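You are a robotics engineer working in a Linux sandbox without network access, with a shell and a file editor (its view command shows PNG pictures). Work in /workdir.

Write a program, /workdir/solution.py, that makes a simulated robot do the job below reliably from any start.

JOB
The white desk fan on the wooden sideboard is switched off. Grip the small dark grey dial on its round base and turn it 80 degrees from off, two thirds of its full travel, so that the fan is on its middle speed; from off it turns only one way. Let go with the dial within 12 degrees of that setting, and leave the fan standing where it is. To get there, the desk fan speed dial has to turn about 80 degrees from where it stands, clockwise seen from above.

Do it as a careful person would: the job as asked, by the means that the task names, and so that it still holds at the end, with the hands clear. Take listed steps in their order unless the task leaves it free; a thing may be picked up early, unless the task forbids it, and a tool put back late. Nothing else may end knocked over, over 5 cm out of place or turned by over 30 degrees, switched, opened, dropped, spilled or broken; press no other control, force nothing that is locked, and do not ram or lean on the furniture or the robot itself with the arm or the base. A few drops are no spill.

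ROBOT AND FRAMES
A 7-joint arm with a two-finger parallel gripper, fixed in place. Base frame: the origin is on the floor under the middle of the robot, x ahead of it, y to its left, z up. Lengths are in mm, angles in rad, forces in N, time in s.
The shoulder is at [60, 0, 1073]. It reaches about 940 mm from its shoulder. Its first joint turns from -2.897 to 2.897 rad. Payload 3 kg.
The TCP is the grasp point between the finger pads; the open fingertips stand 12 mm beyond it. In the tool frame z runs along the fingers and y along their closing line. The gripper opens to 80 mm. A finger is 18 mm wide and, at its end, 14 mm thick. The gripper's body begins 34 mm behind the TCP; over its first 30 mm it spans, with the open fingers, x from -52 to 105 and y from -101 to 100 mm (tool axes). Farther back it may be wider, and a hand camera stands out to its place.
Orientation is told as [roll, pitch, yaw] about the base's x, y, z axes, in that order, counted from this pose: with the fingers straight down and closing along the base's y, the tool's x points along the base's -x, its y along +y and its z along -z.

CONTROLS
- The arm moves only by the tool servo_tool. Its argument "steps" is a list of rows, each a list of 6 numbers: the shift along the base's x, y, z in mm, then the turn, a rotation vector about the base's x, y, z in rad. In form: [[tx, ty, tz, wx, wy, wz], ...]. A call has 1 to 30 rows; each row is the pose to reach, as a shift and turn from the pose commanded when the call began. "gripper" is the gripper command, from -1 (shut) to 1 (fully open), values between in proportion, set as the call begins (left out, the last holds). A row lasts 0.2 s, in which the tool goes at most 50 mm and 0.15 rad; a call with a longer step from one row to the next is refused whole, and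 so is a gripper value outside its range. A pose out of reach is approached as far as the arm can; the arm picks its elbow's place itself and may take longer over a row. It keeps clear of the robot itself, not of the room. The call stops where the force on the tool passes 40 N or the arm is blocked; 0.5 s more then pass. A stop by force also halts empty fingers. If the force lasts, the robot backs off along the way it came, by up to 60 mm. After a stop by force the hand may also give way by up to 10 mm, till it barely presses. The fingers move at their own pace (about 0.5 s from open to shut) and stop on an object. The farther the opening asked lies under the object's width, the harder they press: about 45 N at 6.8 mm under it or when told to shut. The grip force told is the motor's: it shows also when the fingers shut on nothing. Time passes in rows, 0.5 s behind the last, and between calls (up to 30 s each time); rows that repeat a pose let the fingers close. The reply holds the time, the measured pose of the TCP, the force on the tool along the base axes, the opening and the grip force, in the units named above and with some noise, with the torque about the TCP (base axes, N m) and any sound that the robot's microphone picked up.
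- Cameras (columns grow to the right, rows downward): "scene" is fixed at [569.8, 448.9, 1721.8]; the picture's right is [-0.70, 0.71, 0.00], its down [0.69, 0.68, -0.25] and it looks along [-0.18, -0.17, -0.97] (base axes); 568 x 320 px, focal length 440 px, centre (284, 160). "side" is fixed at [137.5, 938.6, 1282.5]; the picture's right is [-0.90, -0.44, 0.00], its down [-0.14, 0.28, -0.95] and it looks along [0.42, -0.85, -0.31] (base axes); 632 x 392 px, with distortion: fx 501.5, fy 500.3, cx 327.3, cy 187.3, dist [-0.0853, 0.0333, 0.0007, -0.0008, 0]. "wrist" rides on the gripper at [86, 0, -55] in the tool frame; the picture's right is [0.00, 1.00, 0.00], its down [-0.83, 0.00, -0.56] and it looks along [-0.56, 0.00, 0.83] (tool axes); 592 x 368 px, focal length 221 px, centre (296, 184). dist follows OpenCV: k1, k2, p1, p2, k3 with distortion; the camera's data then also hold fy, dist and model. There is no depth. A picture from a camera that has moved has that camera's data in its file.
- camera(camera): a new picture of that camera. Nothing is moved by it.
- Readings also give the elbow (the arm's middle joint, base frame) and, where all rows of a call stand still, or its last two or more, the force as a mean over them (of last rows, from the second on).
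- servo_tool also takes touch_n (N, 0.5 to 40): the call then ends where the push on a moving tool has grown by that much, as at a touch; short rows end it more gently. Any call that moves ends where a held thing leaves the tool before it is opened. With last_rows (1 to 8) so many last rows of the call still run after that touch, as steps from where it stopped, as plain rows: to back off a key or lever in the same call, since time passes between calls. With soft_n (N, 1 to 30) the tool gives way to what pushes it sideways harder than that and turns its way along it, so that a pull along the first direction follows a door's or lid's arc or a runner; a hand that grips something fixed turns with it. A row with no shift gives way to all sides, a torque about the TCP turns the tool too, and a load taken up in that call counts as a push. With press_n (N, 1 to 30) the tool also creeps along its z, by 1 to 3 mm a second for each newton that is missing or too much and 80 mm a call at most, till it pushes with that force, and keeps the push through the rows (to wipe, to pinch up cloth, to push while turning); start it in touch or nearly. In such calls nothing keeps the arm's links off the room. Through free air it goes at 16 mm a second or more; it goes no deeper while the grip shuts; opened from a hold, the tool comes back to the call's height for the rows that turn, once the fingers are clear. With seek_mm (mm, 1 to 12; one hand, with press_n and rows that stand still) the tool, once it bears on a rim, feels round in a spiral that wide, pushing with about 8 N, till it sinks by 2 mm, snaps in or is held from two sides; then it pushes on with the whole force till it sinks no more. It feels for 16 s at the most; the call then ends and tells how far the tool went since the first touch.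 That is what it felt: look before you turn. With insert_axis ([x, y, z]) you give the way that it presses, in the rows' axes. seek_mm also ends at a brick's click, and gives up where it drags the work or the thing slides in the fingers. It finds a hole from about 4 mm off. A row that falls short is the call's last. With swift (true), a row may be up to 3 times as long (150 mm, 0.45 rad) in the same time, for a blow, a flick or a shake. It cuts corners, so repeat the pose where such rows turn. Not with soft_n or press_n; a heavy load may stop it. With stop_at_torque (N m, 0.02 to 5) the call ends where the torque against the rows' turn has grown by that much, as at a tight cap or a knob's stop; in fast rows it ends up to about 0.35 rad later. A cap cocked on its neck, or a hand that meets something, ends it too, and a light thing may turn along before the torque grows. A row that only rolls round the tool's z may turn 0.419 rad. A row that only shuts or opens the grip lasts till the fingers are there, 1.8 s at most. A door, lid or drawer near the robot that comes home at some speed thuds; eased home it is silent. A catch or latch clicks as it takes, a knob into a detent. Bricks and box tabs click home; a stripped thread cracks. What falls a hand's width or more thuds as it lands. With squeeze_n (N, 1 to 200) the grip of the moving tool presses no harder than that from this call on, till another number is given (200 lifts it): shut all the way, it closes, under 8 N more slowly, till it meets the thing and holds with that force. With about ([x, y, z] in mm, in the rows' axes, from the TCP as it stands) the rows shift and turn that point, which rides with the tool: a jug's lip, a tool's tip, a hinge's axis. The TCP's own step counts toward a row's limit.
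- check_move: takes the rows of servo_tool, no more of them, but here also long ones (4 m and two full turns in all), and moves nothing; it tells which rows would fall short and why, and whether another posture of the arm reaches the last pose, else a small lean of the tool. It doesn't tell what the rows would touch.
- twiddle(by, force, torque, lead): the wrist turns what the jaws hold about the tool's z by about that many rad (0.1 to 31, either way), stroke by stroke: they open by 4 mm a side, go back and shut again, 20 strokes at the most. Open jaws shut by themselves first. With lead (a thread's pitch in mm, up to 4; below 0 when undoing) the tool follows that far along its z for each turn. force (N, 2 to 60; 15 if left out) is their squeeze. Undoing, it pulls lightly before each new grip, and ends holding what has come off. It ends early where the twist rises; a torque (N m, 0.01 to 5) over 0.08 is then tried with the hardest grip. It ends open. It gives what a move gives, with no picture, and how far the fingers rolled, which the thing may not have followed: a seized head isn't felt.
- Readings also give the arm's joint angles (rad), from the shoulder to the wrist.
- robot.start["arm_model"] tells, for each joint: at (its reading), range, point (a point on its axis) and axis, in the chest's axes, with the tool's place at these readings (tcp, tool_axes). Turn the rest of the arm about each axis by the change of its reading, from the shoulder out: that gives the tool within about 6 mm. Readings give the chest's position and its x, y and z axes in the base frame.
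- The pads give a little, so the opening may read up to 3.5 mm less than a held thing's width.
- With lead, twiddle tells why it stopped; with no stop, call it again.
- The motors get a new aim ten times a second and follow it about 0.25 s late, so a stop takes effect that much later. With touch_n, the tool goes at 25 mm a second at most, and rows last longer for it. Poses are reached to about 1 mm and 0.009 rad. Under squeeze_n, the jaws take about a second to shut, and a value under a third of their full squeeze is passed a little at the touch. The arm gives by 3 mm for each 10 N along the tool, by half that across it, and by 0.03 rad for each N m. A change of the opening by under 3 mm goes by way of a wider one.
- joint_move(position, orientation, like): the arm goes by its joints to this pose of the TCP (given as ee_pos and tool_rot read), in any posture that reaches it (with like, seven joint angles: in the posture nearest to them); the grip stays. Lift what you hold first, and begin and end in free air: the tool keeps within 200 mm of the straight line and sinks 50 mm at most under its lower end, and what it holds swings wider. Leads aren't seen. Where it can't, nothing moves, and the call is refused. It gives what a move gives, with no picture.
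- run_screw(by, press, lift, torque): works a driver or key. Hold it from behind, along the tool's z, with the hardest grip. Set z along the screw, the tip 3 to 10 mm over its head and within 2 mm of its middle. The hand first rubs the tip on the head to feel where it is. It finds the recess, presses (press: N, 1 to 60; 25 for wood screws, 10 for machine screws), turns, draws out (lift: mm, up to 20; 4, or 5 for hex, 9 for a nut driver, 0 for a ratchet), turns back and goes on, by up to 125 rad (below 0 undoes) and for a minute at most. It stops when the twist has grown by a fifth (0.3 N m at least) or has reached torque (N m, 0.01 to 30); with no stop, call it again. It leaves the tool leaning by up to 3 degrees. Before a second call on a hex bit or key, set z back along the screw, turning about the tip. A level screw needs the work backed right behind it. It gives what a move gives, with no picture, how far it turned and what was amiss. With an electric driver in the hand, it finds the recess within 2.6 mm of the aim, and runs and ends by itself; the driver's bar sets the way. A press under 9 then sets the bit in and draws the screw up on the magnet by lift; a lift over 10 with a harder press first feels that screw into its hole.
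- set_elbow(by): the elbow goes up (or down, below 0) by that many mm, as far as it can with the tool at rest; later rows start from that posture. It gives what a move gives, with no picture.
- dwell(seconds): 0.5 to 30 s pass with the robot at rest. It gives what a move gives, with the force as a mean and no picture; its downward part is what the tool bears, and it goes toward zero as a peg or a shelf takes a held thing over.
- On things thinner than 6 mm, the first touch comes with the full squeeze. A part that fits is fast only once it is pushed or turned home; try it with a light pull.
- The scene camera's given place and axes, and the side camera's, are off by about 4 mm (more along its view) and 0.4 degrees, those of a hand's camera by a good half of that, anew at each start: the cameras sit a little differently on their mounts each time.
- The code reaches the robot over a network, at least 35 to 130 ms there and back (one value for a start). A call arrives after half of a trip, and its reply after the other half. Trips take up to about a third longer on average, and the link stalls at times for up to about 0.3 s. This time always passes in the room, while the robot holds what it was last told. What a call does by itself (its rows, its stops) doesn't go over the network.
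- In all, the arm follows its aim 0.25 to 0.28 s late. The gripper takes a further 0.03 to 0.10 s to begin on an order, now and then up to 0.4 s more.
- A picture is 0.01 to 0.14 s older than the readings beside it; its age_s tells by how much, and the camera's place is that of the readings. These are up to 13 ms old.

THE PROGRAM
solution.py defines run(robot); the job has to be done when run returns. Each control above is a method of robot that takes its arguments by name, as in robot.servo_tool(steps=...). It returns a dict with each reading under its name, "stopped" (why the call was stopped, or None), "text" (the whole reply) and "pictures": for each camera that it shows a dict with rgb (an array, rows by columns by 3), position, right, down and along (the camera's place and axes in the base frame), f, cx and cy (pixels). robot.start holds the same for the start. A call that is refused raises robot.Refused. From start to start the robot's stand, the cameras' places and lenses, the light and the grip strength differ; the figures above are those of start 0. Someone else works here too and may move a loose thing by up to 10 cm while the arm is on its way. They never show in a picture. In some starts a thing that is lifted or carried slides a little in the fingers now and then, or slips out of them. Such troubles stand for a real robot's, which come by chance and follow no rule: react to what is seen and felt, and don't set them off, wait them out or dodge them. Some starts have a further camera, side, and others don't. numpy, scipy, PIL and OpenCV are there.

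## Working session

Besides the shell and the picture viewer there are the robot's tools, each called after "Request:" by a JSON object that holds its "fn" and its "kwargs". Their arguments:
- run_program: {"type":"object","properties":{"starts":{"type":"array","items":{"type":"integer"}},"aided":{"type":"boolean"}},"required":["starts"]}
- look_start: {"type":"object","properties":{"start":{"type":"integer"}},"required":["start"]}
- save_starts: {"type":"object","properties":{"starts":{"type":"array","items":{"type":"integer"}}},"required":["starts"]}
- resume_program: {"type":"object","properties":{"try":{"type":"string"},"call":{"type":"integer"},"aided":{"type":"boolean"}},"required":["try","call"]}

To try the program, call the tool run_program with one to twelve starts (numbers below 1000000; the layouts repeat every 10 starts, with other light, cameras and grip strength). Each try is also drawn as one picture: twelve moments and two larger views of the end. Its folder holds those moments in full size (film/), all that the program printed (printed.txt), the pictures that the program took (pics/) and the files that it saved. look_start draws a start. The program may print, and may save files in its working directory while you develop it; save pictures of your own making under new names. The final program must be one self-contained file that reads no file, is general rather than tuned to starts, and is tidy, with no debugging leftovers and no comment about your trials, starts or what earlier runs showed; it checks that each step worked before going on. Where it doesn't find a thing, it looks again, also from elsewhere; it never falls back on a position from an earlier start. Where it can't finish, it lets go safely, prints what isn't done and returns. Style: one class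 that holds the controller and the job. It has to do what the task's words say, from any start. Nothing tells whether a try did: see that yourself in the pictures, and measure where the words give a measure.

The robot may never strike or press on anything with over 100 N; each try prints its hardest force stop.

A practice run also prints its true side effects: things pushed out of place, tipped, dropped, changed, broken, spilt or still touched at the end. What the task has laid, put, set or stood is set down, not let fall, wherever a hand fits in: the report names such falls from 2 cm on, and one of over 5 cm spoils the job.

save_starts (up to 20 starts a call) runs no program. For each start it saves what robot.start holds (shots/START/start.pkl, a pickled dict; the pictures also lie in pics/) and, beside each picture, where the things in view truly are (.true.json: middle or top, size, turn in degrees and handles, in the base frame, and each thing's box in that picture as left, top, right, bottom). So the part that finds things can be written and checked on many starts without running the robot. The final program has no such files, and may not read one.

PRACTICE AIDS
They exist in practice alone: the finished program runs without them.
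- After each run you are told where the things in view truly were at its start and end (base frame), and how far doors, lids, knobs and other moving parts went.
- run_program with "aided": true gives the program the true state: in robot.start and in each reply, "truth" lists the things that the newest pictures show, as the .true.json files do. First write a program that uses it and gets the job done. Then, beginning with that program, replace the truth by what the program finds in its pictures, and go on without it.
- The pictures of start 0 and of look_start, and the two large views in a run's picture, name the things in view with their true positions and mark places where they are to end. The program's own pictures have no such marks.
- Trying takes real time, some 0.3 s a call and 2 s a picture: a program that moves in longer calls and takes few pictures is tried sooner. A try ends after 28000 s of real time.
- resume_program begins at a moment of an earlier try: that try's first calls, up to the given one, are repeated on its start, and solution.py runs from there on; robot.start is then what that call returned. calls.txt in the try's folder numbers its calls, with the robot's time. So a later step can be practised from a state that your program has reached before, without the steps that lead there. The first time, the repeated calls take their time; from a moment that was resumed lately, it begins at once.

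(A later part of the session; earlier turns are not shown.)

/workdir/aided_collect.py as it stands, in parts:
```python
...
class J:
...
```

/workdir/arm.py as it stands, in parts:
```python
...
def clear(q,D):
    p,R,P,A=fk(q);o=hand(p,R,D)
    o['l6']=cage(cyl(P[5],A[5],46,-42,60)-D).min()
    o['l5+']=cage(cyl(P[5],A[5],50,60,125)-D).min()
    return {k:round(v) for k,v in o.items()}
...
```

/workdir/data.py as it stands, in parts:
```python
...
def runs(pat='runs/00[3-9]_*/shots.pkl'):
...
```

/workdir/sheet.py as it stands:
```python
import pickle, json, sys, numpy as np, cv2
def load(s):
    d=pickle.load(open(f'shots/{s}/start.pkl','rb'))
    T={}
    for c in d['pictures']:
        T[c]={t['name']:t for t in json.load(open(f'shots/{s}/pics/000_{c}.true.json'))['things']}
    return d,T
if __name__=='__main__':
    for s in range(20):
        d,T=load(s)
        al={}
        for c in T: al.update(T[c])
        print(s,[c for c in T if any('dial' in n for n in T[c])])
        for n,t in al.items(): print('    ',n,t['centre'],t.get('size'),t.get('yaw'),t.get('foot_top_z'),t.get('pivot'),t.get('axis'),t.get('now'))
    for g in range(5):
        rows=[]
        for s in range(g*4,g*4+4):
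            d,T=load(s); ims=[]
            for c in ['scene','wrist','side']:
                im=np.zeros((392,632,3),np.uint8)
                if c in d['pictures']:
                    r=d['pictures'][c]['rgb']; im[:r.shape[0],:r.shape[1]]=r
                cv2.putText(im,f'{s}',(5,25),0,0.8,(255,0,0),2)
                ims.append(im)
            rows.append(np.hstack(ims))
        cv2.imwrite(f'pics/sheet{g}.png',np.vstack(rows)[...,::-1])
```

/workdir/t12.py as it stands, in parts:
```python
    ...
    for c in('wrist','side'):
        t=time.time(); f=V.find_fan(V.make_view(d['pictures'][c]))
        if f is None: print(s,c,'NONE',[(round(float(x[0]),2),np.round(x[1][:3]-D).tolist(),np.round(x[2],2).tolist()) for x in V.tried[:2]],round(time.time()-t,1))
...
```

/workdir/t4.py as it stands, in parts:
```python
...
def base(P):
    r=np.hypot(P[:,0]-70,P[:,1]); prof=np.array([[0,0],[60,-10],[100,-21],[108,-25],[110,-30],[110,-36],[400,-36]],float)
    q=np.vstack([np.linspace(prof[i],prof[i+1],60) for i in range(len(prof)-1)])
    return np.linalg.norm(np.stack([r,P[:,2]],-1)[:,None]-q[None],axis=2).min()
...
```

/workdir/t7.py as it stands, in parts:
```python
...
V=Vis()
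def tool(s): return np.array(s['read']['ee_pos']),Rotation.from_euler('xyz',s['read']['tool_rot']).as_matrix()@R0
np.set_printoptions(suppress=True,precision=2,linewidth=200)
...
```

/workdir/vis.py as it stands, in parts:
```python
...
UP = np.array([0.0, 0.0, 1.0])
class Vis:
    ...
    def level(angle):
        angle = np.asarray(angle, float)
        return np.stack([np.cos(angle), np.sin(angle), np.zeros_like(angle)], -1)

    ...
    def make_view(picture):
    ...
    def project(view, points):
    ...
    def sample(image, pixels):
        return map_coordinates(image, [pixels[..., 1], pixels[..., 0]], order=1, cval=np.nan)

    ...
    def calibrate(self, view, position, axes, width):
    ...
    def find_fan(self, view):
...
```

```bash
cd /workdir && cat > t13.py <<'E'
from t7 import *
import os
if not os.path.exists('near.pkl'):
  L=[]
  for n,S in runs().items():
    s=S[1];p,R=tool(s)
    sh,q=V.calibrate(V.make_view(s['pic']),p,R,s['read']['width'])
    for j,s in enumerate(S):
        if s['tag'] not in('near','far'): continue
        v=V.make_view(s['pic']); p,R=tool(s); v['position']=v['position']+R@sh
        L.append((min(j,4),v,V.find_fan(v),s['now']))
  pickle.dump(L,open('near.pkl','wb'))
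L=pickle.load(open('near.pkl','rb'))
def radon(v,fan,ln,wd,pw):
    angles=np.radians(np.arange(-45,135,0.5))
    along,across=V.level(-angles),V.level(np.pi/2-angles)
    P=fan[:3]+27.6*UP+np.linspace(-ln,ln,25)[:,None,None,None]*along+np.arange(-wd,wd+.01,0.4)[:,None,None]*across
    prof=V.sample(v['grey'],V.project(v,P)).mean(0)
    e=(np.abs(np.diff(prof,axis=0))**pw).sum(0); e=gaussian_filter1d(e,3,mode='wrap')
    return np.degrees(angles[e.argmax()]),e.max()/np.median(e)
for ln,wd,pw in((12,7,2),(13,5,2),(13,6,2),(14,6,2),(13,6,1),(13,6,3)):
    O=collections.defaultdict(list)
    for j,v,f,now in L: a,c=radon(v,f,ln,wd,pw); O[j].append((a-now,c))
    print(ln,wd,pw)
    for j in O: o=np.array(O[j]); print('  ',j,o.mean(0),o.min(0),o.max(0))
E
python3 t13.py
```

```text
12 7 2
   1 [-4.43 10.02] [-8.    4.03] [ 8.  18.7]
   2 [-6.27  6.74] [-8.5   5.58] [-4.    7.95]
   3 [-7.7   6.54] [-10.5    4.86] [6.5 8.1]
   4 [-1.19 16.51] [-2.2  11.04] [-0.5 30.1]
13 5 2
   1 [-3.7  12.11] [-7.5  4.8] [ 7.   24.16]
   2 [-1.33  7.63] [-7.    5.91] [10.    8.75]
   3 [-7.87  8.27] [-10.     6.45] [-1.5   9.53]
   4 [-6.09 13.76] [-14.3    8.65] [-1.4  23.46]
13 6 2
   1 [-3.33 11.43] [-7.5   4.56] [ 7.   22.95]
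   2 [-4.1  7.6] [-7.    5.59] [9.   9.31]
   3 [-7.53  6.97] [-9.5   5.46] [-1.5   8.07]
   4 [-3.43 14.13] [-14.1    8.71] [-0.9  29.68]
14 6 2
   1 [-3.17 12.  ] [-7.    4.92] [ 6.5  25.29]
   2 [-3.07  8.11] [-6.5   6.04] [8.5  9.19]
   3 [-7.13  7.25] [-9.    5.58] [-1.    8.57]
   4 [-3.39 14.47] [-13.6    8.82] [-0.9 29.4]
13 6 1
   1 [-0.27  3.22] [-6.    2.01] [7.   4.69]
   2 [-2.97  2.69] [-6.5   2.27] [6.5  3.07]
   3 [-5.83  2.59] [-8.    2.27] [5.   2.82]
   4 [-7.46  3.55] [-14.4    3.05] [-1.3   4.84]
13 6 3
   1 [-3.9  44.44] [-8.   10.24] [  7.   113.33]
   2 [-1.83 19.97] [-7.   12.73] [10.5  26.81]
   3 [-7.43 17.85] [-11.    12.61] [ 7.   23.66]
   4 [-2.63 53.38] [-14.6   24.45] [  9.7  137.28]
```

```bash
cd /workdir && cat > solution.py <<'E'
"""Turn the desk fan's speed dial 80 degrees clockwise from off.

The fan's cage hangs over the dial, so the hand comes in from the front, nearly level and with
its camera on top, and turns the dial in short strokes by swinging round the dial's axis.
Lengths are in mm, forces in N and angles in degrees.
"""
import cv2
import numpy as np
from scipy.ndimage import gaussian_filter1d, map_coordinates
from scipy.optimize import least_squares
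from scipy.spatial.transform import Rotation

UP = np.array([0.0, 0.0, 1.0])
FINGERS_DOWN = np.diag([-1.0, 1.0, -1.0])


class FanDialJob:
    """Finds the fan, turns its dial and checks the setting.

    A fan's place is [x, y, z, heading]: the foot of its dial and the direction from the dial
    to the stem. A bearing is the direction in which the fingers point, counted from that heading.
    """

    TURN, TOLERANCE = 80.0, 4.0
    MAX_STROKES = 8

    # The shape of the fan, measured from the foot of its dial.
    BASE_RADIUS, BASE_BEHIND, BASE_DROP = 110.0, 70.0, 36.0
    RIM_HEIGHT, RIM_INSET = 9.2, 2.5
    DIAL_RADIUS, DIAL_TAPER, DIAL_HEIGHT = 16.15, 0.05, 13.0
    MARK_HEIGHT, MARK_FROM, MARK_TO = 27.1, 7.0, 13.5

    # The edges of a finger pad that the wrist camera sees: from, to and outward, in tool axes.
    PAD_EDGES = (((7.6, 1.5, 9.8), (7.6, 8.5, 9.8), (0, 0, 1)),
                 ((7.6, 10.5, 7.8), (7.6, 10.5, -3.85), (0.3, 1, 0)),
                 ((4.6, 9.2, -5.85), (-7.6, 9.2, -5.85), (0, 1, -0.6)),
                 ((-9.6, 1.5, -5.85), (-9.6, 7.5, -5.85), (0, 0, -1)),
                 ((-9.6, 0.75, -5.35), (-9.6, 0.75, -1.85), (0, -1, -0.3)))

    # The room that the hand has between the cage and the base.
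    GRIP_HEIGHT, GRIP_TILT = 14.0, 75.0
    STROKE, STROKE_MIDDLE = 40.0, -5.0
    NEAR, FAR, CLEAR, CLEAR_TILT = 60.0, 130.0, 225.0, 60.0

    AJAR = 0.4
    TOUCH_FORCE, TORQUE_LIMIT = 8.0, 0.6

    def __init__(self, robot):
        self.robot = robot
        self.reading = robot.start
        self.fan = None
        self.camera_shift, self.camera_match = np.zeros(3), 0.6
        self.squeeze = 20.0
        self.at_fan = False
        self.turned = 0.0

    # ------------------------------------------------------------------ the job

    def run(self):
        try:
            self.search()
            self.approach()
            self.turn_dial()
            self.hover(0, self.FAR, gripper=1)
            self.hover(0, self.CLEAR, self.CLEAR_TILT)
            print(f"Done: the dial stands {self.turned:.0f} degrees from off and the hand is clear.")
        except (RuntimeError, self.robot.Refused) as trouble:
            print(f"Not done: {trouble}. The dial was last seen {self.turned:.0f} degrees from off, of {self.TURN:.0f}.")
            self.let_go()

    def search(self):
        """Find the fan in the first pictures, or else by looking round from close to the robot."""
        for camera in ("wrist", "side"):
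            if camera in self.robot.start["pictures"]:
                self.fan = self.find_fan(self.make_view(self.robot.start["pictures"][camera]))
                if self.fan is not None:
                    return
        position, axes = self.pose()
        radius = 280.0
        inward = min(1.0, radius / np.hypot(*position[:2]))
        self.move(position * [inward, inward, 1], axes)
        for yaw in (0, 30, 60, 90, 45, 15, -30, -60, -90):
            self.move(radius * self.level(yaw) + position[2] * UP, self.orient(yaw))
            if self.look():
                return
        raise RuntimeError("the fan was not found")

    def approach(self):
        """Roll the hand over well in front of the fan, then close in, looking again on the way."""
        foot, heading = self.fan[:3], self.fan[3]
        ahead = self.level(heading)
        front = foot - 250 * ahead + 230 * UP
        position, _ = self.pose()
        self.move(position - max((position - front) @ ahead, 0) * ahead, self.orient(heading), gripper=1)
        self.move(front, self.orient(heading + 90))
        self.confirm_place(self.CLEAR, self.CLEAR_TILT, 40)
        self.at_fan = True
        self.confirm_place(self.FAR, self.GRIP_TILT, 15)

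    def confirm_place(self, distance, tilt, tolerance):
        """Look from this distance until the fan is seen where it is expected."""
        for bearing in (0, -20, 15, 0, -10):
            expected = self.fan
            self.hover(bearing, distance, tilt)
            if self.look() and np.linalg.norm(self.fan[:3] - expected[:3]) < tolerance:
                return
        raise RuntimeError("the fan could not be made out on the way to it")

    def turn_dial(self):
        """Stroke and look in turn. The hand's swing counts only where the pictures bear it out."""
        off = self.inspect()
        for _ in range(self.MAX_STROKES):
            swing = np.clip(self.TURN - self.turned, -self.STROKE, self.STROKE)
            felt = self.turned + self.stroke(swing)
            seen = self.inspect() - off
            print(f"Dial: {felt:.1f} degrees by the hand, {seen:.1f} in the pictures.")
            if abs(seen - felt) < 5:
                self.turned = felt
            else:
                self.turned = seen
                self.squeeze = min(self.squeeze + 10, 45)
            if abs(self.TURN - self.turned) < self.TOLERANCE:
                return
        raise RuntimeError("the dial did not come to its setting")

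    def inspect(self):
        """Measure the fan's place and return the dial's angle, from two looks that agree."""
        left, right = self.STROKE_MIDDLE - self.STROKE / 2, self.STROKE_MIDDLE + self.STROKE / 2
        stands = [(left, self.NEAR), (right, self.NEAR), (self.STROKE_MIDDLE, self.NEAR), (self.STROKE_MIDDLE, self.FAR)]
        sightings = []
        for bearing, distance in 2 * stands:
            self.hover(bearing, distance, touch_n=self.TOUCH_FORCE)
            view = self.look()
            angle = self.read_mark(view, self.fan) if view else None
            if angle is None:
                continue
            for fan, earlier in sightings[-2:]:
                if np.linalg.norm(self.fan[:3] - fan[:3]) < 4 and abs(angle - earlier) < 8:
                    self.fan = np.r_[(self.fan[:3] + fan[:3]) / 2, self.fan[3] + self.wrap(fan[3] - self.fan[3]) / 2]
                    return (angle + earlier) / 2
            sightings.append((self.fan, angle))
        raise RuntimeError("the dial's setting could not be read")

    def stroke(self, swing):
        """Grip the dial, swing it clockwise and come out again. Return how far the hand carried it."""
        bearing = self.STROKE_MIDDLE + swing / 2
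        self.hover(bearing, self.NEAR, gripper=self.AJAR, touch_n=self.TOUCH_FORCE)
        carried = 0.0
        if self.try_move(*self.stand(bearing, 0, self.GRIP_TILT), step=10, touch_n=self.TOUCH_FORCE) and self.grip():
            _, before = self.pose()
            self.servo(np.zeros(3), -np.radians(swing) * UP, turn=0.06, stop_at_torque=self.TORQUE_LIMIT)
            _, after = self.pose()
            carried = -np.degrees(Rotation.from_matrix(after @ before.T).as_rotvec()[2])
        self.back_out(self.NEAR)
        return carried

    def grip(self):
        """Shut the fingers and tell whether they hold something as wide as the dial."""
        self.servo(np.zeros(3), np.zeros(3), hold=6, gripper=-1, squeeze_n=self.squeeze)
        return abs(self.reading["width"] - 2 * self.DIAL_RADIUS + 1.5) < 4

    def back_out(self, distance):
        """Open the fingers and draw them straight back."""
        for _ in range(3):
            self.servo(np.zeros(3), np.zeros(3), hold=3, gripper=self.AJAR)
            if self.reading["width"] > 2 * self.DIAL_RADIUS + 15:
                position, axes = self.pose()
                self.move(position - distance * axes[:, 2], axes, step=15)
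                return
        raise RuntimeError("the fingers did not open")

    def let_go(self):
        try:
            if self.at_fan:
                self.back_out(self.FAR)
        except (RuntimeError, self.robot.Refused) as trouble:
            print(f"The hand is not clear of the fan: {trouble}.")

    # ------------------------------------------------------------------ moving

    @staticmethod
    def level(angle):
        angle = np.radians(angle)
        return np.stack([np.cos(angle), np.sin(angle), np.zeros_like(angle)], -1)

    @staticmethod
    def wrap(angle):
        return (angle + 180) % 360 - 180

    @staticmethod
    def orient(yaw, tilt=0.0, roll=0.0):
        """Tool axes for fingers that are tilted up from the vertical toward yaw and rolled about themselves."""
        return Rotation.from_euler("zyz", [roll, -tilt, yaw], degrees=True).as_matrix() @ FINGERS_DOWN

    def pose(self):
        axes = Rotation.from_euler("xyz", self.reading["tool_rot"]).as_matrix() @ FINGERS_DOWN
        return np.array(self.reading["ee_pos"], float), axes

    def stand(self, bearing, distance, tilt):
        """The pose in which the fingers point at the dial from this distance, with the camera on top."""
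        axes = self.orient(self.fan[3] + bearing, tilt, 180)
        return self.fan[:3] + self.GRIP_HEIGHT * UP - distance * axes[:, 2], axes

    def servo(self, shift, spin, step=35.0, turn=0.12, hold=2, **options):
        """Shift and turn the tool evenly, in as many calls as it takes. Tell whether nothing stopped it."""
        count = int(np.ceil(max(np.linalg.norm(shift) / step, np.linalg.norm(spin) / turn, 1)))
        for done in range(0, count, 24):
            rows = [(np.r_[shift, spin] * (row + 1) / count).tolist() for row in range(min(24, count - done))]
            self.reading = self.robot.servo_tool(steps=rows + hold * rows[-1:], **options)
            if self.reading["stopped"]:
                return False
        return True

    def offset_to(self, position, axes):
        here, now = self.pose()
        return position - here, Rotation.from_matrix(axes @ now.T).as_rotvec()

    def try_move(self, position, axes, **options):
        """Go straight to a pose and tell whether the tool got there."""
        free = self.servo(*self.offset_to(position, axes), **options)
        shift, spin = self.offset_to(position, axes)
        return free and np.linalg.norm(shift) < 6 and np.linalg.norm(spin) < 0.06

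    def move(self, position, axes, **options):
        if not self.try_move(position, axes, **options):
            raise RuntimeError(f"the hand did not get to its place ({self.reading['stopped'] or 'out of reach'})")

    def hover(self, bearing, distance, tilt=GRIP_TILT, **options):
        self.move(*self.stand(bearing, distance, tilt), **options)

    # ------------------------------------------------------------------ seeing

    def look(self):
        """Take a wrist picture. If it shows the fan, note the fan's place and return the view."""
        view = self.make_view(self.robot.camera(camera="wrist")["pictures"]["wrist"])
        if self.camera_match < 0.95:
            self.calibrate(view)
        view["position"] = view["position"] + self.pose()[1] @ self.camera_shift
        fan = self.find_fan(view)
        if fan is None:
            return None
        self.fan = fan
        return view

    @staticmethod
    def make_view(picture):
        """A camera's geometry with two layers: brightness, and warmth, which tells wood from white plastic."""
        rgb = cv2.GaussianBlur(np.asarray(picture["rgb"], np.float32), (0, 0), 0.6)
        red, blue = rgb[..., 0], rgb[..., 2]
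        view = {key: np.asarray(picture[key], float) for key in ("position", "right", "down", "along")}
        view.update(focal=np.array([picture["f"], picture.get("fy") or picture["f"]], float),
                    centre=np.array([picture["cx"], picture["cy"]], float) - 0.5,
                    dist=picture.get("dist"),
                    grey=rgb.mean(axis=2),
                    warmth=(red - blue) / (red + blue + 10))
        return view

    @staticmethod
    def project(view, points):
        rays = points - view["position"]
        depth = np.maximum(rays @ view["along"], 1e-3)
        x, y = rays @ view["right"] / depth, rays @ view["down"] / depth
        if view["dist"] is not None:
            k1, k2, p1, p2, k3 = view["dist"]
            r2 = np.minimum(x * x + y * y, 3.0)
            gain = 1 + r2 * (k1 + r2 * (k2 + r2 * k3))
            x, y = (x * gain + 2 * p1 * x * y + p2 * (r2 + 2 * x * x),
                    y * gain + 2 * p2 * x * y + p1 * (r2 + 2 * y * y))
        return np.stack([x, y], -1) * view["focal"] + view["centre"]

    @staticmethod
    def sample(image, pixels):
        return map_coordinates(image, [pixels[..., 1], pixels[..., 0]], order=1, cval=np.nan)

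    def log_brightness(self, view, points):
        return np.log(self.sample(view["grey"], self.project(view, points)) + 5)

    def find_edges(self, view, layer, points, outward, reach):
        """For each outline point, the pixel within reach where the layer rises most steeply outward."""
        pixels = self.project(view, points)
        normals = self.project(view, points + outward) - pixels
        normals /= np.linalg.norm(normals, axis=1, keepdims=True) + 1e-9
        steps = np.arange(-reach - 3, reach + 3.01, 0.25)
        profiles = self.sample(view[layer], pixels[:, None] + normals[:, None] * steps[:, None])
        rise = np.nan_to_num(gaussian_filter1d(profiles, 3, axis=1, order=1, mode="nearest"))[:, 12:-12]
        best = rise.argmax(axis=1)
        edge, rows = best + 12, np.arange(len(best))
        inner, outer = profiles[rows, edge - 10], profiles[rows, edge + 10]
        contrast = np.nan_to_num(outer - inner if layer == "warmth" else (outer - inner) / (outer + inner + 1))
        found = (contrast > 0.06) & (best > 0) & (best < rise.shape[1] - 1)
        return pixels + normals * steps[edge, None], normals, found

    def fit_outline(self, view, outline, guess, reaches):
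        """Pull an outline onto the picture's edges. Return its parameters and the share of each part that fits."""
        state = np.array(guess, float)
        for reach in reaches:
            start = state
            edges = [self.find_edges(view, *part, reach) for part in outline(start)]
            found = np.concatenate([edge[2] for edge in edges])

            def misses(trial):
                return [((self.project(view, points) - pixels) * normals).sum(axis=1)
                        for (_, points, _), (pixels, normals, _) in zip(outline(trial), edges)]

            def residuals(trial):
                return np.r_[np.concatenate(misses(trial))[found], 1e-3 * (trial - start)]

            state = least_squares(residuals, start, loss="cauchy", f_scale=0.2 * reach, x_scale="jac", max_nfev=30).x
        return state, [np.mean(edge[2] & (np.abs(miss) < 1.2)) for edge, miss in zip(edges, misses(state))]

    def calibrate(self, view):
        """Find how the wrist camera sits on its mount from where it sees the dark finger pads."""
        position, axes = self.pose()
        points = np.vstack([np.linspace(a, b, 8) for a, b, _ in self.PAD_EDGES]) + [0, self.reading["width"] / 2, 0]
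        outward = np.repeat([edge[2] for edge in self.PAD_EDGES], 8, axis=0)
        points = position + np.vstack([points, points * [1, -1, 1]]) @ axes.T
        outward = np.vstack([outward, outward * [1, -1, 1]]) @ axes.T

        shifts = np.mgrid[-9:10, -9:10, -10:11:2].reshape(3, -1).T
        trials = points - (shifts @ axes.T)[:, None]
        contrast = self.log_brightness(view, trials + 1.2 * outward) - self.log_brightness(view, trials - 1.2 * outward)
        guess = shifts[np.clip(np.nan_to_num(contrast), -0.5, 0.7).mean(axis=1).argmax()]
        shift, (match,) = self.fit_outline(view, lambda trial: [("grey", points - axes @ trial, outward)], guess, (4, 2.5))
        if match > self.camera_match:
            self.camera_shift, self.camera_match = shift, match

    def base_outline(self, view, middle):
        angles = np.arange(0, 360, 5.0)
        radial = self.level(angles)
        rim = middle + self.BASE_RADIUS * radial
        outward = np.cross(self.level(angles + 90), view["position"] - rim)
        outward /= np.linalg.norm(outward, axis=1, keepdims=True)
        shoulder = ((self.RIM_HEIGHT * UP - self.RIM_INSET * radial) * outward).sum(axis=1, keepdims=True)
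        return "warmth", rim + np.maximum(shoulder, 0) * outward, outward

    def dial_outline(self, view, foot):
        """The dial's two flanks and the near half of its foot."""
        x, y, _ = view["position"] - foot
        span = np.arccos(min(self.DIAL_RADIUS / np.hypot(x, y), 0.9))
        radial = self.level(np.degrees(np.arctan2(y, x) + span * np.r_[-np.ones(10), np.linspace(-1, 1, 30), np.ones(10)]))
        flank = np.linspace(1, self.DIAL_HEIGHT - 2, 10)
        heights = np.r_[flank, np.zeros(30), flank][:, None]
        return "grey", foot + (self.DIAL_RADIUS - self.DIAL_TAPER * heights) * radial + heights * UP, radial

    def dial_to_base(self, heading):
        return self.BASE_BEHIND * self.level(heading) - self.BASE_DROP * UP

    def base_candidates(self, view):
        """Yield the middles of level, pale discs of the base's size on warm ground, the clearest first."""
        cell, full_contrast = 7.0, 0.15
        grid = np.stack(np.meshgrid(np.arange(-300, 1150, cell), np.arange(-1050, 1050, cell), indexing="ij"), -1)
        spokes = self.level(np.arange(0, 360, 15.0))[:, :2] / cell
        margin = int(self.BASE_RADIUS / cell) + 4
        shape = np.array(grid.shape[:2]) - 2 * margin
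        warmth = cv2.GaussianBlur(view["warmth"], (0, 0), 1.0)

        def shifted(plan, offset):
            i, j = margin + np.round(offset).astype(int)
            return plan[i:i + shape[0], j:j + shape[1]]

        best, best_height = np.zeros(shape, np.float32), np.zeros(shape)
        eye = view["position"][2]
        for height in eye - np.exp(np.arange(np.log(90), np.log(max(eye - 400, 100)), 0.035)):
            pixels = self.project(view, np.dstack([grid, np.full(grid.shape[:2], height)]))
            plan = cv2.remap(warmth, np.clip(pixels, -100, 10000).astype(np.float32), None, cv2.INTER_LINEAR, borderValue=np.nan)
            score = np.zeros(shape, np.float32)
            for spoke in spokes:
                contrast = shifted(plan, spoke * (self.BASE_RADIUS + 11)) - shifted(plan, spoke * (self.BASE_RADIUS - 11))
                score += np.fmax(np.minimum(contrast / full_contrast, 1), 0) / len(spokes)
            best_height[score > best] = height
            best = np.maximum(best, score)
        for _ in range(6):
            i, j = np.unravel_index(best.argmax(), best.shape)
            if best[i, j] < 0.35:
                return
            yield np.r_[grid[i + margin, j + margin], best_height[i, j]]
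            best[max(i - 4, 0):i + 5, max(j - 4, 0):j + 5] = 0

    def dial_candidates(self, view, middle):
        """Yield the fan places round this base that put the dial on a dark spot with white round it."""
        headings = np.arange(-180, 180, 2.0)
        feet = middle - self.dial_to_base(headings)
        ring = self.level(np.arange(0, 360, 22.5))
        inside, around = feet[:, None] + 9 * ring + 4 * UP, feet[:, None] + 25 * ring
        warmth = np.nan_to_num(self.sample(view["warmth"], self.project(view, around)))
        contrast = np.minimum(self.log_brightness(view, around) - self.log_brightness(view, inside), 0.3)
        contrast = np.nan_to_num(contrast) - np.maximum(warmth - np.median(warmth) - 0.1, 0)
        score = gaussian_filter1d(np.sort(contrast, axis=1)[:, 3:12].mean(axis=1), 3, mode="wrap")
        peaks = np.flatnonzero((score >= np.roll(score, 1)) & (score > np.roll(score, -1)) & (score > 0.05))
        for peak in peaks[np.argsort(-score[peaks])][:3]:
            yield np.r_[feet[peak], headings[peak]]

    def find_fan(self, view):
        """The fan's place, if the outlines of both its base and its dial fit the picture; else None."""
        def fan_outline(fan):
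            return [self.base_outline(view, fan[:3] + self.dial_to_base(fan[3])), self.dial_outline(view, fan[:3])]

        for middle in self.base_candidates(view):
            middle, (base_match,) = self.fit_outline(view, lambda trial: [self.base_outline(view, trial)], middle, (10, 5, 3))
            if base_match < 0.35:
                continue
            for guess in self.dial_candidates(view, middle):
                fan, (base_match, dial_match) = self.fit_outline(view, fan_outline, guess, (5, 3, 2))
                if base_match > 0.55 and dial_match > 0.75:
                    return fan
        return None

    def read_mark(self, view, fan):
        """The angle of the dial's white mark, clockwise from the stem; None if no mark stands out."""
        angles = np.arange(-45, 150, 0.5)
        along, across = self.level(fan[3] - angles), self.level(fan[3] - angles + 90)
        lines = fan[:3] + self.MARK_HEIGHT * UP + np.linspace(self.MARK_FROM, self.MARK_TO, 8)[:, None, None] * along

        def strip(*offsets):
            pixels = self.project(view, np.array([lines + offset * across for offset in offsets]))
            return np.nan_to_num(self.sample(view["grey"], pixels)).mean(axis=(0, 1))

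        mark, left, right = strip(-0.7, 0, 0.7), strip(2.2, 2.8), strip(-2.2, -2.8)
        contrast = mark / (np.maximum(left, right) + 1)
        if contrast.max() < 1.12:
            return None
        close = np.abs(angles - angles[contrast.argmax()]) < 12
        return float(np.average(angles[close], weights=np.maximum(mark - (left + right) / 2, 0)[close] ** 2))


def run(robot):
    FanDialJob(robot).run()
E
cat > t14.py <<'E'
# offline test of solution.py on saved shots, with optional picture degradation
import sys,collections,time
from solution import *; from data import *
np.set_printoptions(suppress=True,precision=2,linewidth=200)
from scipy.spatial.transform import Rotation as Rot
assert np.allclose(FanDialJob.orient(15,75,180),Rot.from_euler('xyz',[0,-75,15],degrees=True).as_matrix()@FINGERS_DOWN@np.diag([-1,-1,1]))
rng=np.random.default_rng(int(sys.argv[2]) if len(sys.argv)>2 else 0)
def degrade(par,rgb):
    g,cast,blur,noise=par
    im=rgb.astype(np.float32)*g*np.array([1+cast,1,1-cast],np.float32)
    if blur>0: im=cv2.GaussianBlur(im,(0,0),blur)
    return np.clip(im+rng.normal(0,noise,im.shape),0,255).astype(np.uint8)
class Fake:
    start={}
    def camera(s,camera): return dict(pictures=dict(wrist=s.pic))
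hard=int(sys.argv[1]); O=collections.defaultdict(list)
for n,S in runs().items():
    par=(rng.uniform(.55,1.3),rng.uniform(-.14,.14),rng.uniform(0,1.1),rng.uniform(0,6)) if hard else (1,0,0,0)
    r=Fake(); J=FanDialJob(r)
    for j,s in enumerate(S):
        if s['tag'] in('at','held'): continue
        r.pic=dict(s['pic']); r.pic['rgb']=degrade(par,r.pic['rgb']); J.reading=s['read']
        v=J.look()
        if not v: print(n,s['tag'],'NONE',np.array(par)); continue
        a=J.read_mark(v,J.fan)
        if a is None: print(n,s['tag'],'nomark',np.array(par)); continue
        O[min(j,4),s['tag']].append(np.r_[J.fan[:3]-s['D'],J.fan[3],a-s['now'],J.camera_match])
for k,o in O.items():
    o=np.array(o); print(k,len(o),'mean',o.mean(0),'min',o.min(0),'max',o.max(0))
E
(python3 t14.py 0 > o7.txt 2>&1 &  python3 t14.py 1 > o12.txt 2>&1; wait); cut -c1-220 o7.txt o12.txt
```

```text
(0, 'stage') 15 mean [ 2.42  0.06 -1.96  0.02 -0.4   0.95] min [ 0.71 -0.85 -3.55 -0.4  -1.86  0.8 ] max [3.73 0.78 0.51 0.36 1.58 1.  ]
(1, 'far') 15 mean [ 1.01  0.09  0.39 -0.02 -0.19  0.99] min [ 0.32 -0.29 -0.94 -0.41 -1.42  0.97] max [1.73 0.59 1.92 0.4  0.93 1.  ]
(2, 'near') 15 mean [-0.56  0.17  0.92 -0.79 -0.95  0.99] min [-1.3  -0.26  0.01 -1.11 -1.64  0.97] max [ 0.36  0.81  1.98 -0.24  0.17  1.  ]
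(3, 'near') 15 mean [-0.22  0.08  0.86  0.51  0.15  0.99] min [-0.82 -0.48 -0.18 -0.05 -0.95  0.97] max [0.4  0.44 2.13 1.01 1.77 1.  ]
(4, 'near') 15 mean [-0.29 -0.    0.87  0.55  0.27  0.99] min [-0.78 -0.48 -0.16 -0.03 -2.29  0.97] max [0.34 0.48 2.21 1.1  4.2  1.  ]
004_start4 stage nomark [ 1.09 -0.12  1.08  4.33]
(0, 'stage') 14 mean [ 2.25  0.12 -1.58  0.02 -0.46  0.95] min [ 0.59 -0.66 -3.88 -0.45 -2.36  0.8 ] max [3.68 0.78 0.48 0.39 1.82 1.  ]
(1, 'far') 15 mean [ 0.92  0.08  0.42 -0.07 -0.32  0.99] min [ 0.25 -0.32 -0.9  -0.56 -1.48  0.97] max [1.46 0.54 1.93 0.33 0.79 1.  ]
(2, 'near') 15 mean [-0.61  0.19  1.01 -0.79 -1.03  0.99] min [-1.38 -0.2  -0.01 -1.07 -1.87  0.97] max [ 0.14  0.8   2.02 -0.22 -0.06  1.  ]
(3, 'near') 15 mean [-0.28  0.05  0.96  0.5   0.14  0.99] min [-1.1  -0.47 -0.08 -0.09 -0.99  0.97] max [0.4  0.37 2.   0.95 1.6  1.  ]
(4, 'near') 15 mean [-0.39 -0.04  1.03  0.58  0.39  0.99] min [-1.08 -0.47 -0.08  0.04 -3.07  0.97] max [0.39 0.46 2.13 1.17 3.93 1.  ]
```

Request:
{"fn": "run_program", "kwargs": {"starts": [30,31,32], "aided": false}}

```text
start 30: the program ran to its end; ended at 64 s after 32 calls; force stops 0; side effects: none; picture: runs/005_start30/film.png
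truly, at the start (base frame, mm): desk fan speed dial middle [563.0, 420.0, 867.0], turned to 0.0 degrees (shut 0.0, open 120.0); desk fan vanes middle [591.0, 420.0, 1085.0], turned to 0.0 degrees (shut 0.0, open 180.0); desk fan middle [633.0, 420.0, 1019.0], turned -90.0 degrees
truly, at the end (base frame, mm): desk fan speed dial middle [563.0, 420.0, 867.0], turned to 79.5 degrees (shut 0.0, open 120.0); desk fan vanes middle [591.0, 420.0, 1085.0], turned to 36938.9 degrees (shut 0.0, open 180.0); desk fan middle [633.0, 420.0, 1019.0], turned -90.0 degrees
truly, parts that move: desk fan speed dial turns from 0 (shut) to 120 (open) degrees: 0 at the start, 0 to 79.5 on the way, 79.5 at the end; desk fan vanes turns from 0 (shut) to 180 (open) degrees: 0 at the start, 0 to 36938.9 on the way, 36938.9 at the end; left sideboard door turns from 0 (shut) to 108 (open) degrees: 0 at the start, 0 to 0 on the way, 0 at the end
Dial: 39.6 degrees by the hand, 39.1 in the pictures.
Dial: 79.5 degrees by the hand, 79.7 in the pictures.
Done: the dial stands 79 degrees from off and the hand is clear.

start 31: the program ran to its end; ended at 66 s after 32 calls; force stops 0; side effects: none; picture: runs/005_start31/film.png
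truly, at the start (base frame, mm): desk fan speed dial middle [513.0, 370.0, 867.0], turned to 0.0 degrees (shut 0.0, open 120.0); desk fan vanes middle [541.0, 370.0, 1085.0], turned to 0.0 degrees (shut 0.0, open 180.0); desk fan middle [583.0, 370.0, 1019.0], turned -90.0 degrees
truly, at the end (base frame, mm): desk fan speed dial middle [513.0, 370.0, 867.0], turned to 79.7 degrees (shut 0.0, open 120.0); desk fan vanes middle [541.0, 370.0, 1085.0], turned to 37722.4 degrees (shut 0.0, open 180.0); desk fan middle [583.0, 370.0, 1019.0], turned -90.0 degrees
truly, parts that move: desk fan speed dial turns from 0 (shut) to 120 (open) degrees: 0 at the start, 0 to 79.7 on the way, 79.7 at the end; desk fan vanes turns from 0 (shut) to 180 (open) degrees: 0 at the start, 0 to 37722.4 on the way, 37722.4 at the end; left sideboard door turns from 0 (shut) to 108 (open) degrees: 0 at the start, 0 to 0 on the way, 0 at the end
Dial: 39.8 degrees by the hand, 37.8 in the pictures.
Dial: 79.6 degrees by the hand, 77.2 in the pictures.
Done: the dial stands 80 degrees from off and the hand is clear.

start 32: the program ran to its end; ended at 66 s after 32 calls; force stops 0; side effects: none; picture: runs/005_start32/film.png
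truly, at the start (base frame, mm): desk fan speed dial middle [513.0, 320.0, 867.0], turned to 0.0 degrees (shut 0.0, open 120.0); desk fan vanes middle [541.0, 320.0, 1085.0], turned to 0.0 degrees (shut 0.0, open 180.0); desk fan middle [583.0, 320.0, 1019.0], turned -90.0 degrees
truly, at the end (base frame, mm): desk fan speed dial middle [513.0, 320.0, 867.0], turned to 80.1 degrees (shut 0.0, open 120.0); desk fan vanes middle [541.0, 320.0, 1085.0], turned to 42232.5 degrees (shut 0.0, open 180.0); desk fan middle [583.0, 320.0, 1019.0], turned -90.0 degrees
truly, parts that move: desk fan speed dial turns from 0 (shut) to 120 (open) degrees: 0 at the start, 0 to 80.1 on the way, 80.1 at the end; desk fan vanes turns from 0 (shut) to 180 (open) degrees: 0 at the start, 0 to 42232.5 on the way, 42232.5 at the end; left sideboard door turns from 0 (shut) to 108 (open) degrees: 0 at the start, 0 to 0 on the way, 0 at the end
Dial: 39.7 degrees by the hand, 40.5 in the pictures.
Dial: 79.1 degrees by the hand, 81.8 in the pictures.
Done: the dial stands 79 degrees from off and the hand is clear.
```

View /workdir/runs/005_start31/film.png

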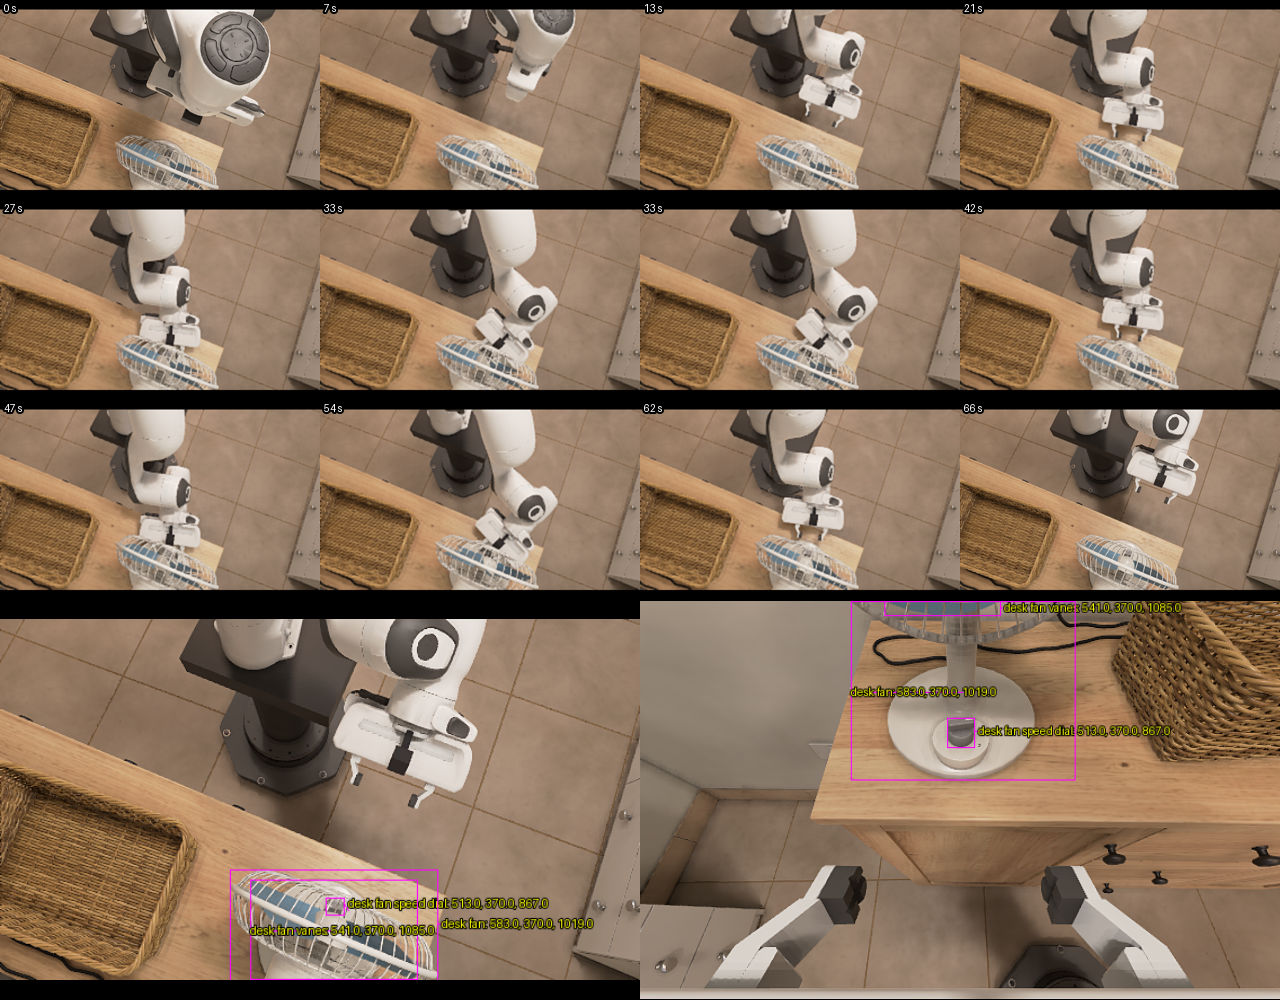

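```bash
cd /workdir && cut -c1-260 runs/005_start31/calls.txt; ls runs/005_start31/pics | head -30
```

```text
1 2.8 s servo_tool
2 6.7 s servo_tool
3 10.9 s servo_tool
4 11.0 s camera
5 13.4 s servo_tool
6 13.5 s camera
7 18.1 s servo_tool
8 18.3 s camera
9 21.3 s servo_tool
10 21.4 s camera
11 23.3 s servo_tool
12 26.7 s servo_tool
13 30.0 s servo_tool
14 33.4 s servo_tool
15 35.1 s servo_tool
16 36.9 s servo_tool
17 38.2 s servo_tool
18 38.4 s camera
19 41.5 s servo_tool
20 41.6 s camera
21 43.6 s servo_tool
22 47.1 s servo_tool
23 50.3 s servo_tool
24 53.7 s servo_tool
25 55.4 s servo_tool
26 57.2 s servo_tool
27 58.5 s servo_tool
28 58.6 s camera
29 61.8 s servo_tool
30 61.9 s camera
31 64.2 s servo_tool
32 65.8 s servo_tool
000_scene.json
000_scene.png
000_side.json
000_side.png
000_wrist.json
000_wrist.png
005_wrist.json
005_wrist.png
008_wrist.json
008_wrist.png
010_wrist.json
010_wrist.png
013_wrist.json
013_wrist.png
023_wrist.json
023_wrist.png
026_wrist.json
026_wrist.png
036_wrist.json
036_wrist.png
039_wrist.json
039_wrist.png
```

```bash
cd /workdir && cp solution.py final_v1.py && cat > harness.py <<'E'


class Probe(FanDialJob):
    mode = None
    looks = 0
    strokes = 0

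    def servo(self, shift, spin, **k):
        ok = super().servo(shift, spin, **k)
        r = self.reading
        if not ok or 'stop_at_torque' in k or k.get('gripper') == -1:
            print('   ', np.round(r['ee_pos']), 'F', r['contact_force'], 'M', r['moment'], 'w', r['width'], r['grasp_force'], r['stopped'])
        return ok

    def look(self):
        self.looks += 1
        if self.mode == 'blind':
            print('blind', np.round(self.reading['ee_pos']), np.round(self.reading['joint angles'], 2)); return None
        if self.mode == 'lost' and self.strokes == 1:
            return None
        if self.mode == 'scan3' and self.looks < 3:
            return None
        v = super().look()
        print('look', np.round(self.reading['ee_pos']), np.round(self.fan, 1) if v else None)
        return v

    def search(self):
        if self.mode in ('scan', 'blind', 'scan3'):
            self.robot.start['pictures'].clear()
        super().search()
        if self.mode == 'movedA': self.fan[:2] += [0, 100]
        if self.mode == 'movedB': self.fan[:2] += [60, -80]

    def stroke(self, swing):
        self.strokes += 1
        if self.mode == 'side' and self.strokes == 1: self.fan[1] += 22
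        if self.mode == 'short' and self.strokes == 1: self.fan[0] -= 35
        if self.mode == 'deep' and self.strokes == 1: self.fan[0] += 30
        if self.mode == 'slip' and self.strokes == 1: return super().stroke(swing - 15) + 15
        if self.mode == 'over' and self.strokes == 3: return super().stroke(25) - 25 + swing
        if self.mode == 'over' and self.strokes == 1: return super().stroke(swing - 10)
        return super().stroke(swing)


def run(robot):
    job = Probe(robot)
    key = [round(v) for v in robot.start['ee_pos'][:2]]
    job.mode = min(MODES, key=lambda m: abs(m[1][0] - key[0]) + abs(m[1][1] - key[1]))[0]
    print('mode', job.mode)
    job.run()
E
cat > mk.py <<'E'
import sys
from sheet import load
M=[(a.split(':')[0],[round(v) for v in load(int(a.split(':')[1]))[0]['ee_pos'][:2]]) for a in sys.argv[2:]]
open('solution.py','w').write(open(sys.argv[1]).read()+open('harness.py').read()+f'\n\nMODES = {M}\n'); print(M)
E
python3 mk.py final_v1.py scan:11 scan:18 blind:0 scan3:5 movedA:1 movedB:2 side:3 short:4 deep:6 slip:7 over:8 lost:9
```

```text
[('scan', [125, 536]), ('scan', [517, 129]), ('blind', [272, 350]), ('scan3', [173, 486]), ('movedA', [426, -6]), ('movedB', [269, 310]), ('side', [398, 101]), ('short', [358, 423]), ('deep', [319, 272]), ('slip', [97, 436]), ('over', [421, 35]), ('lost', [403, 253])]
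```

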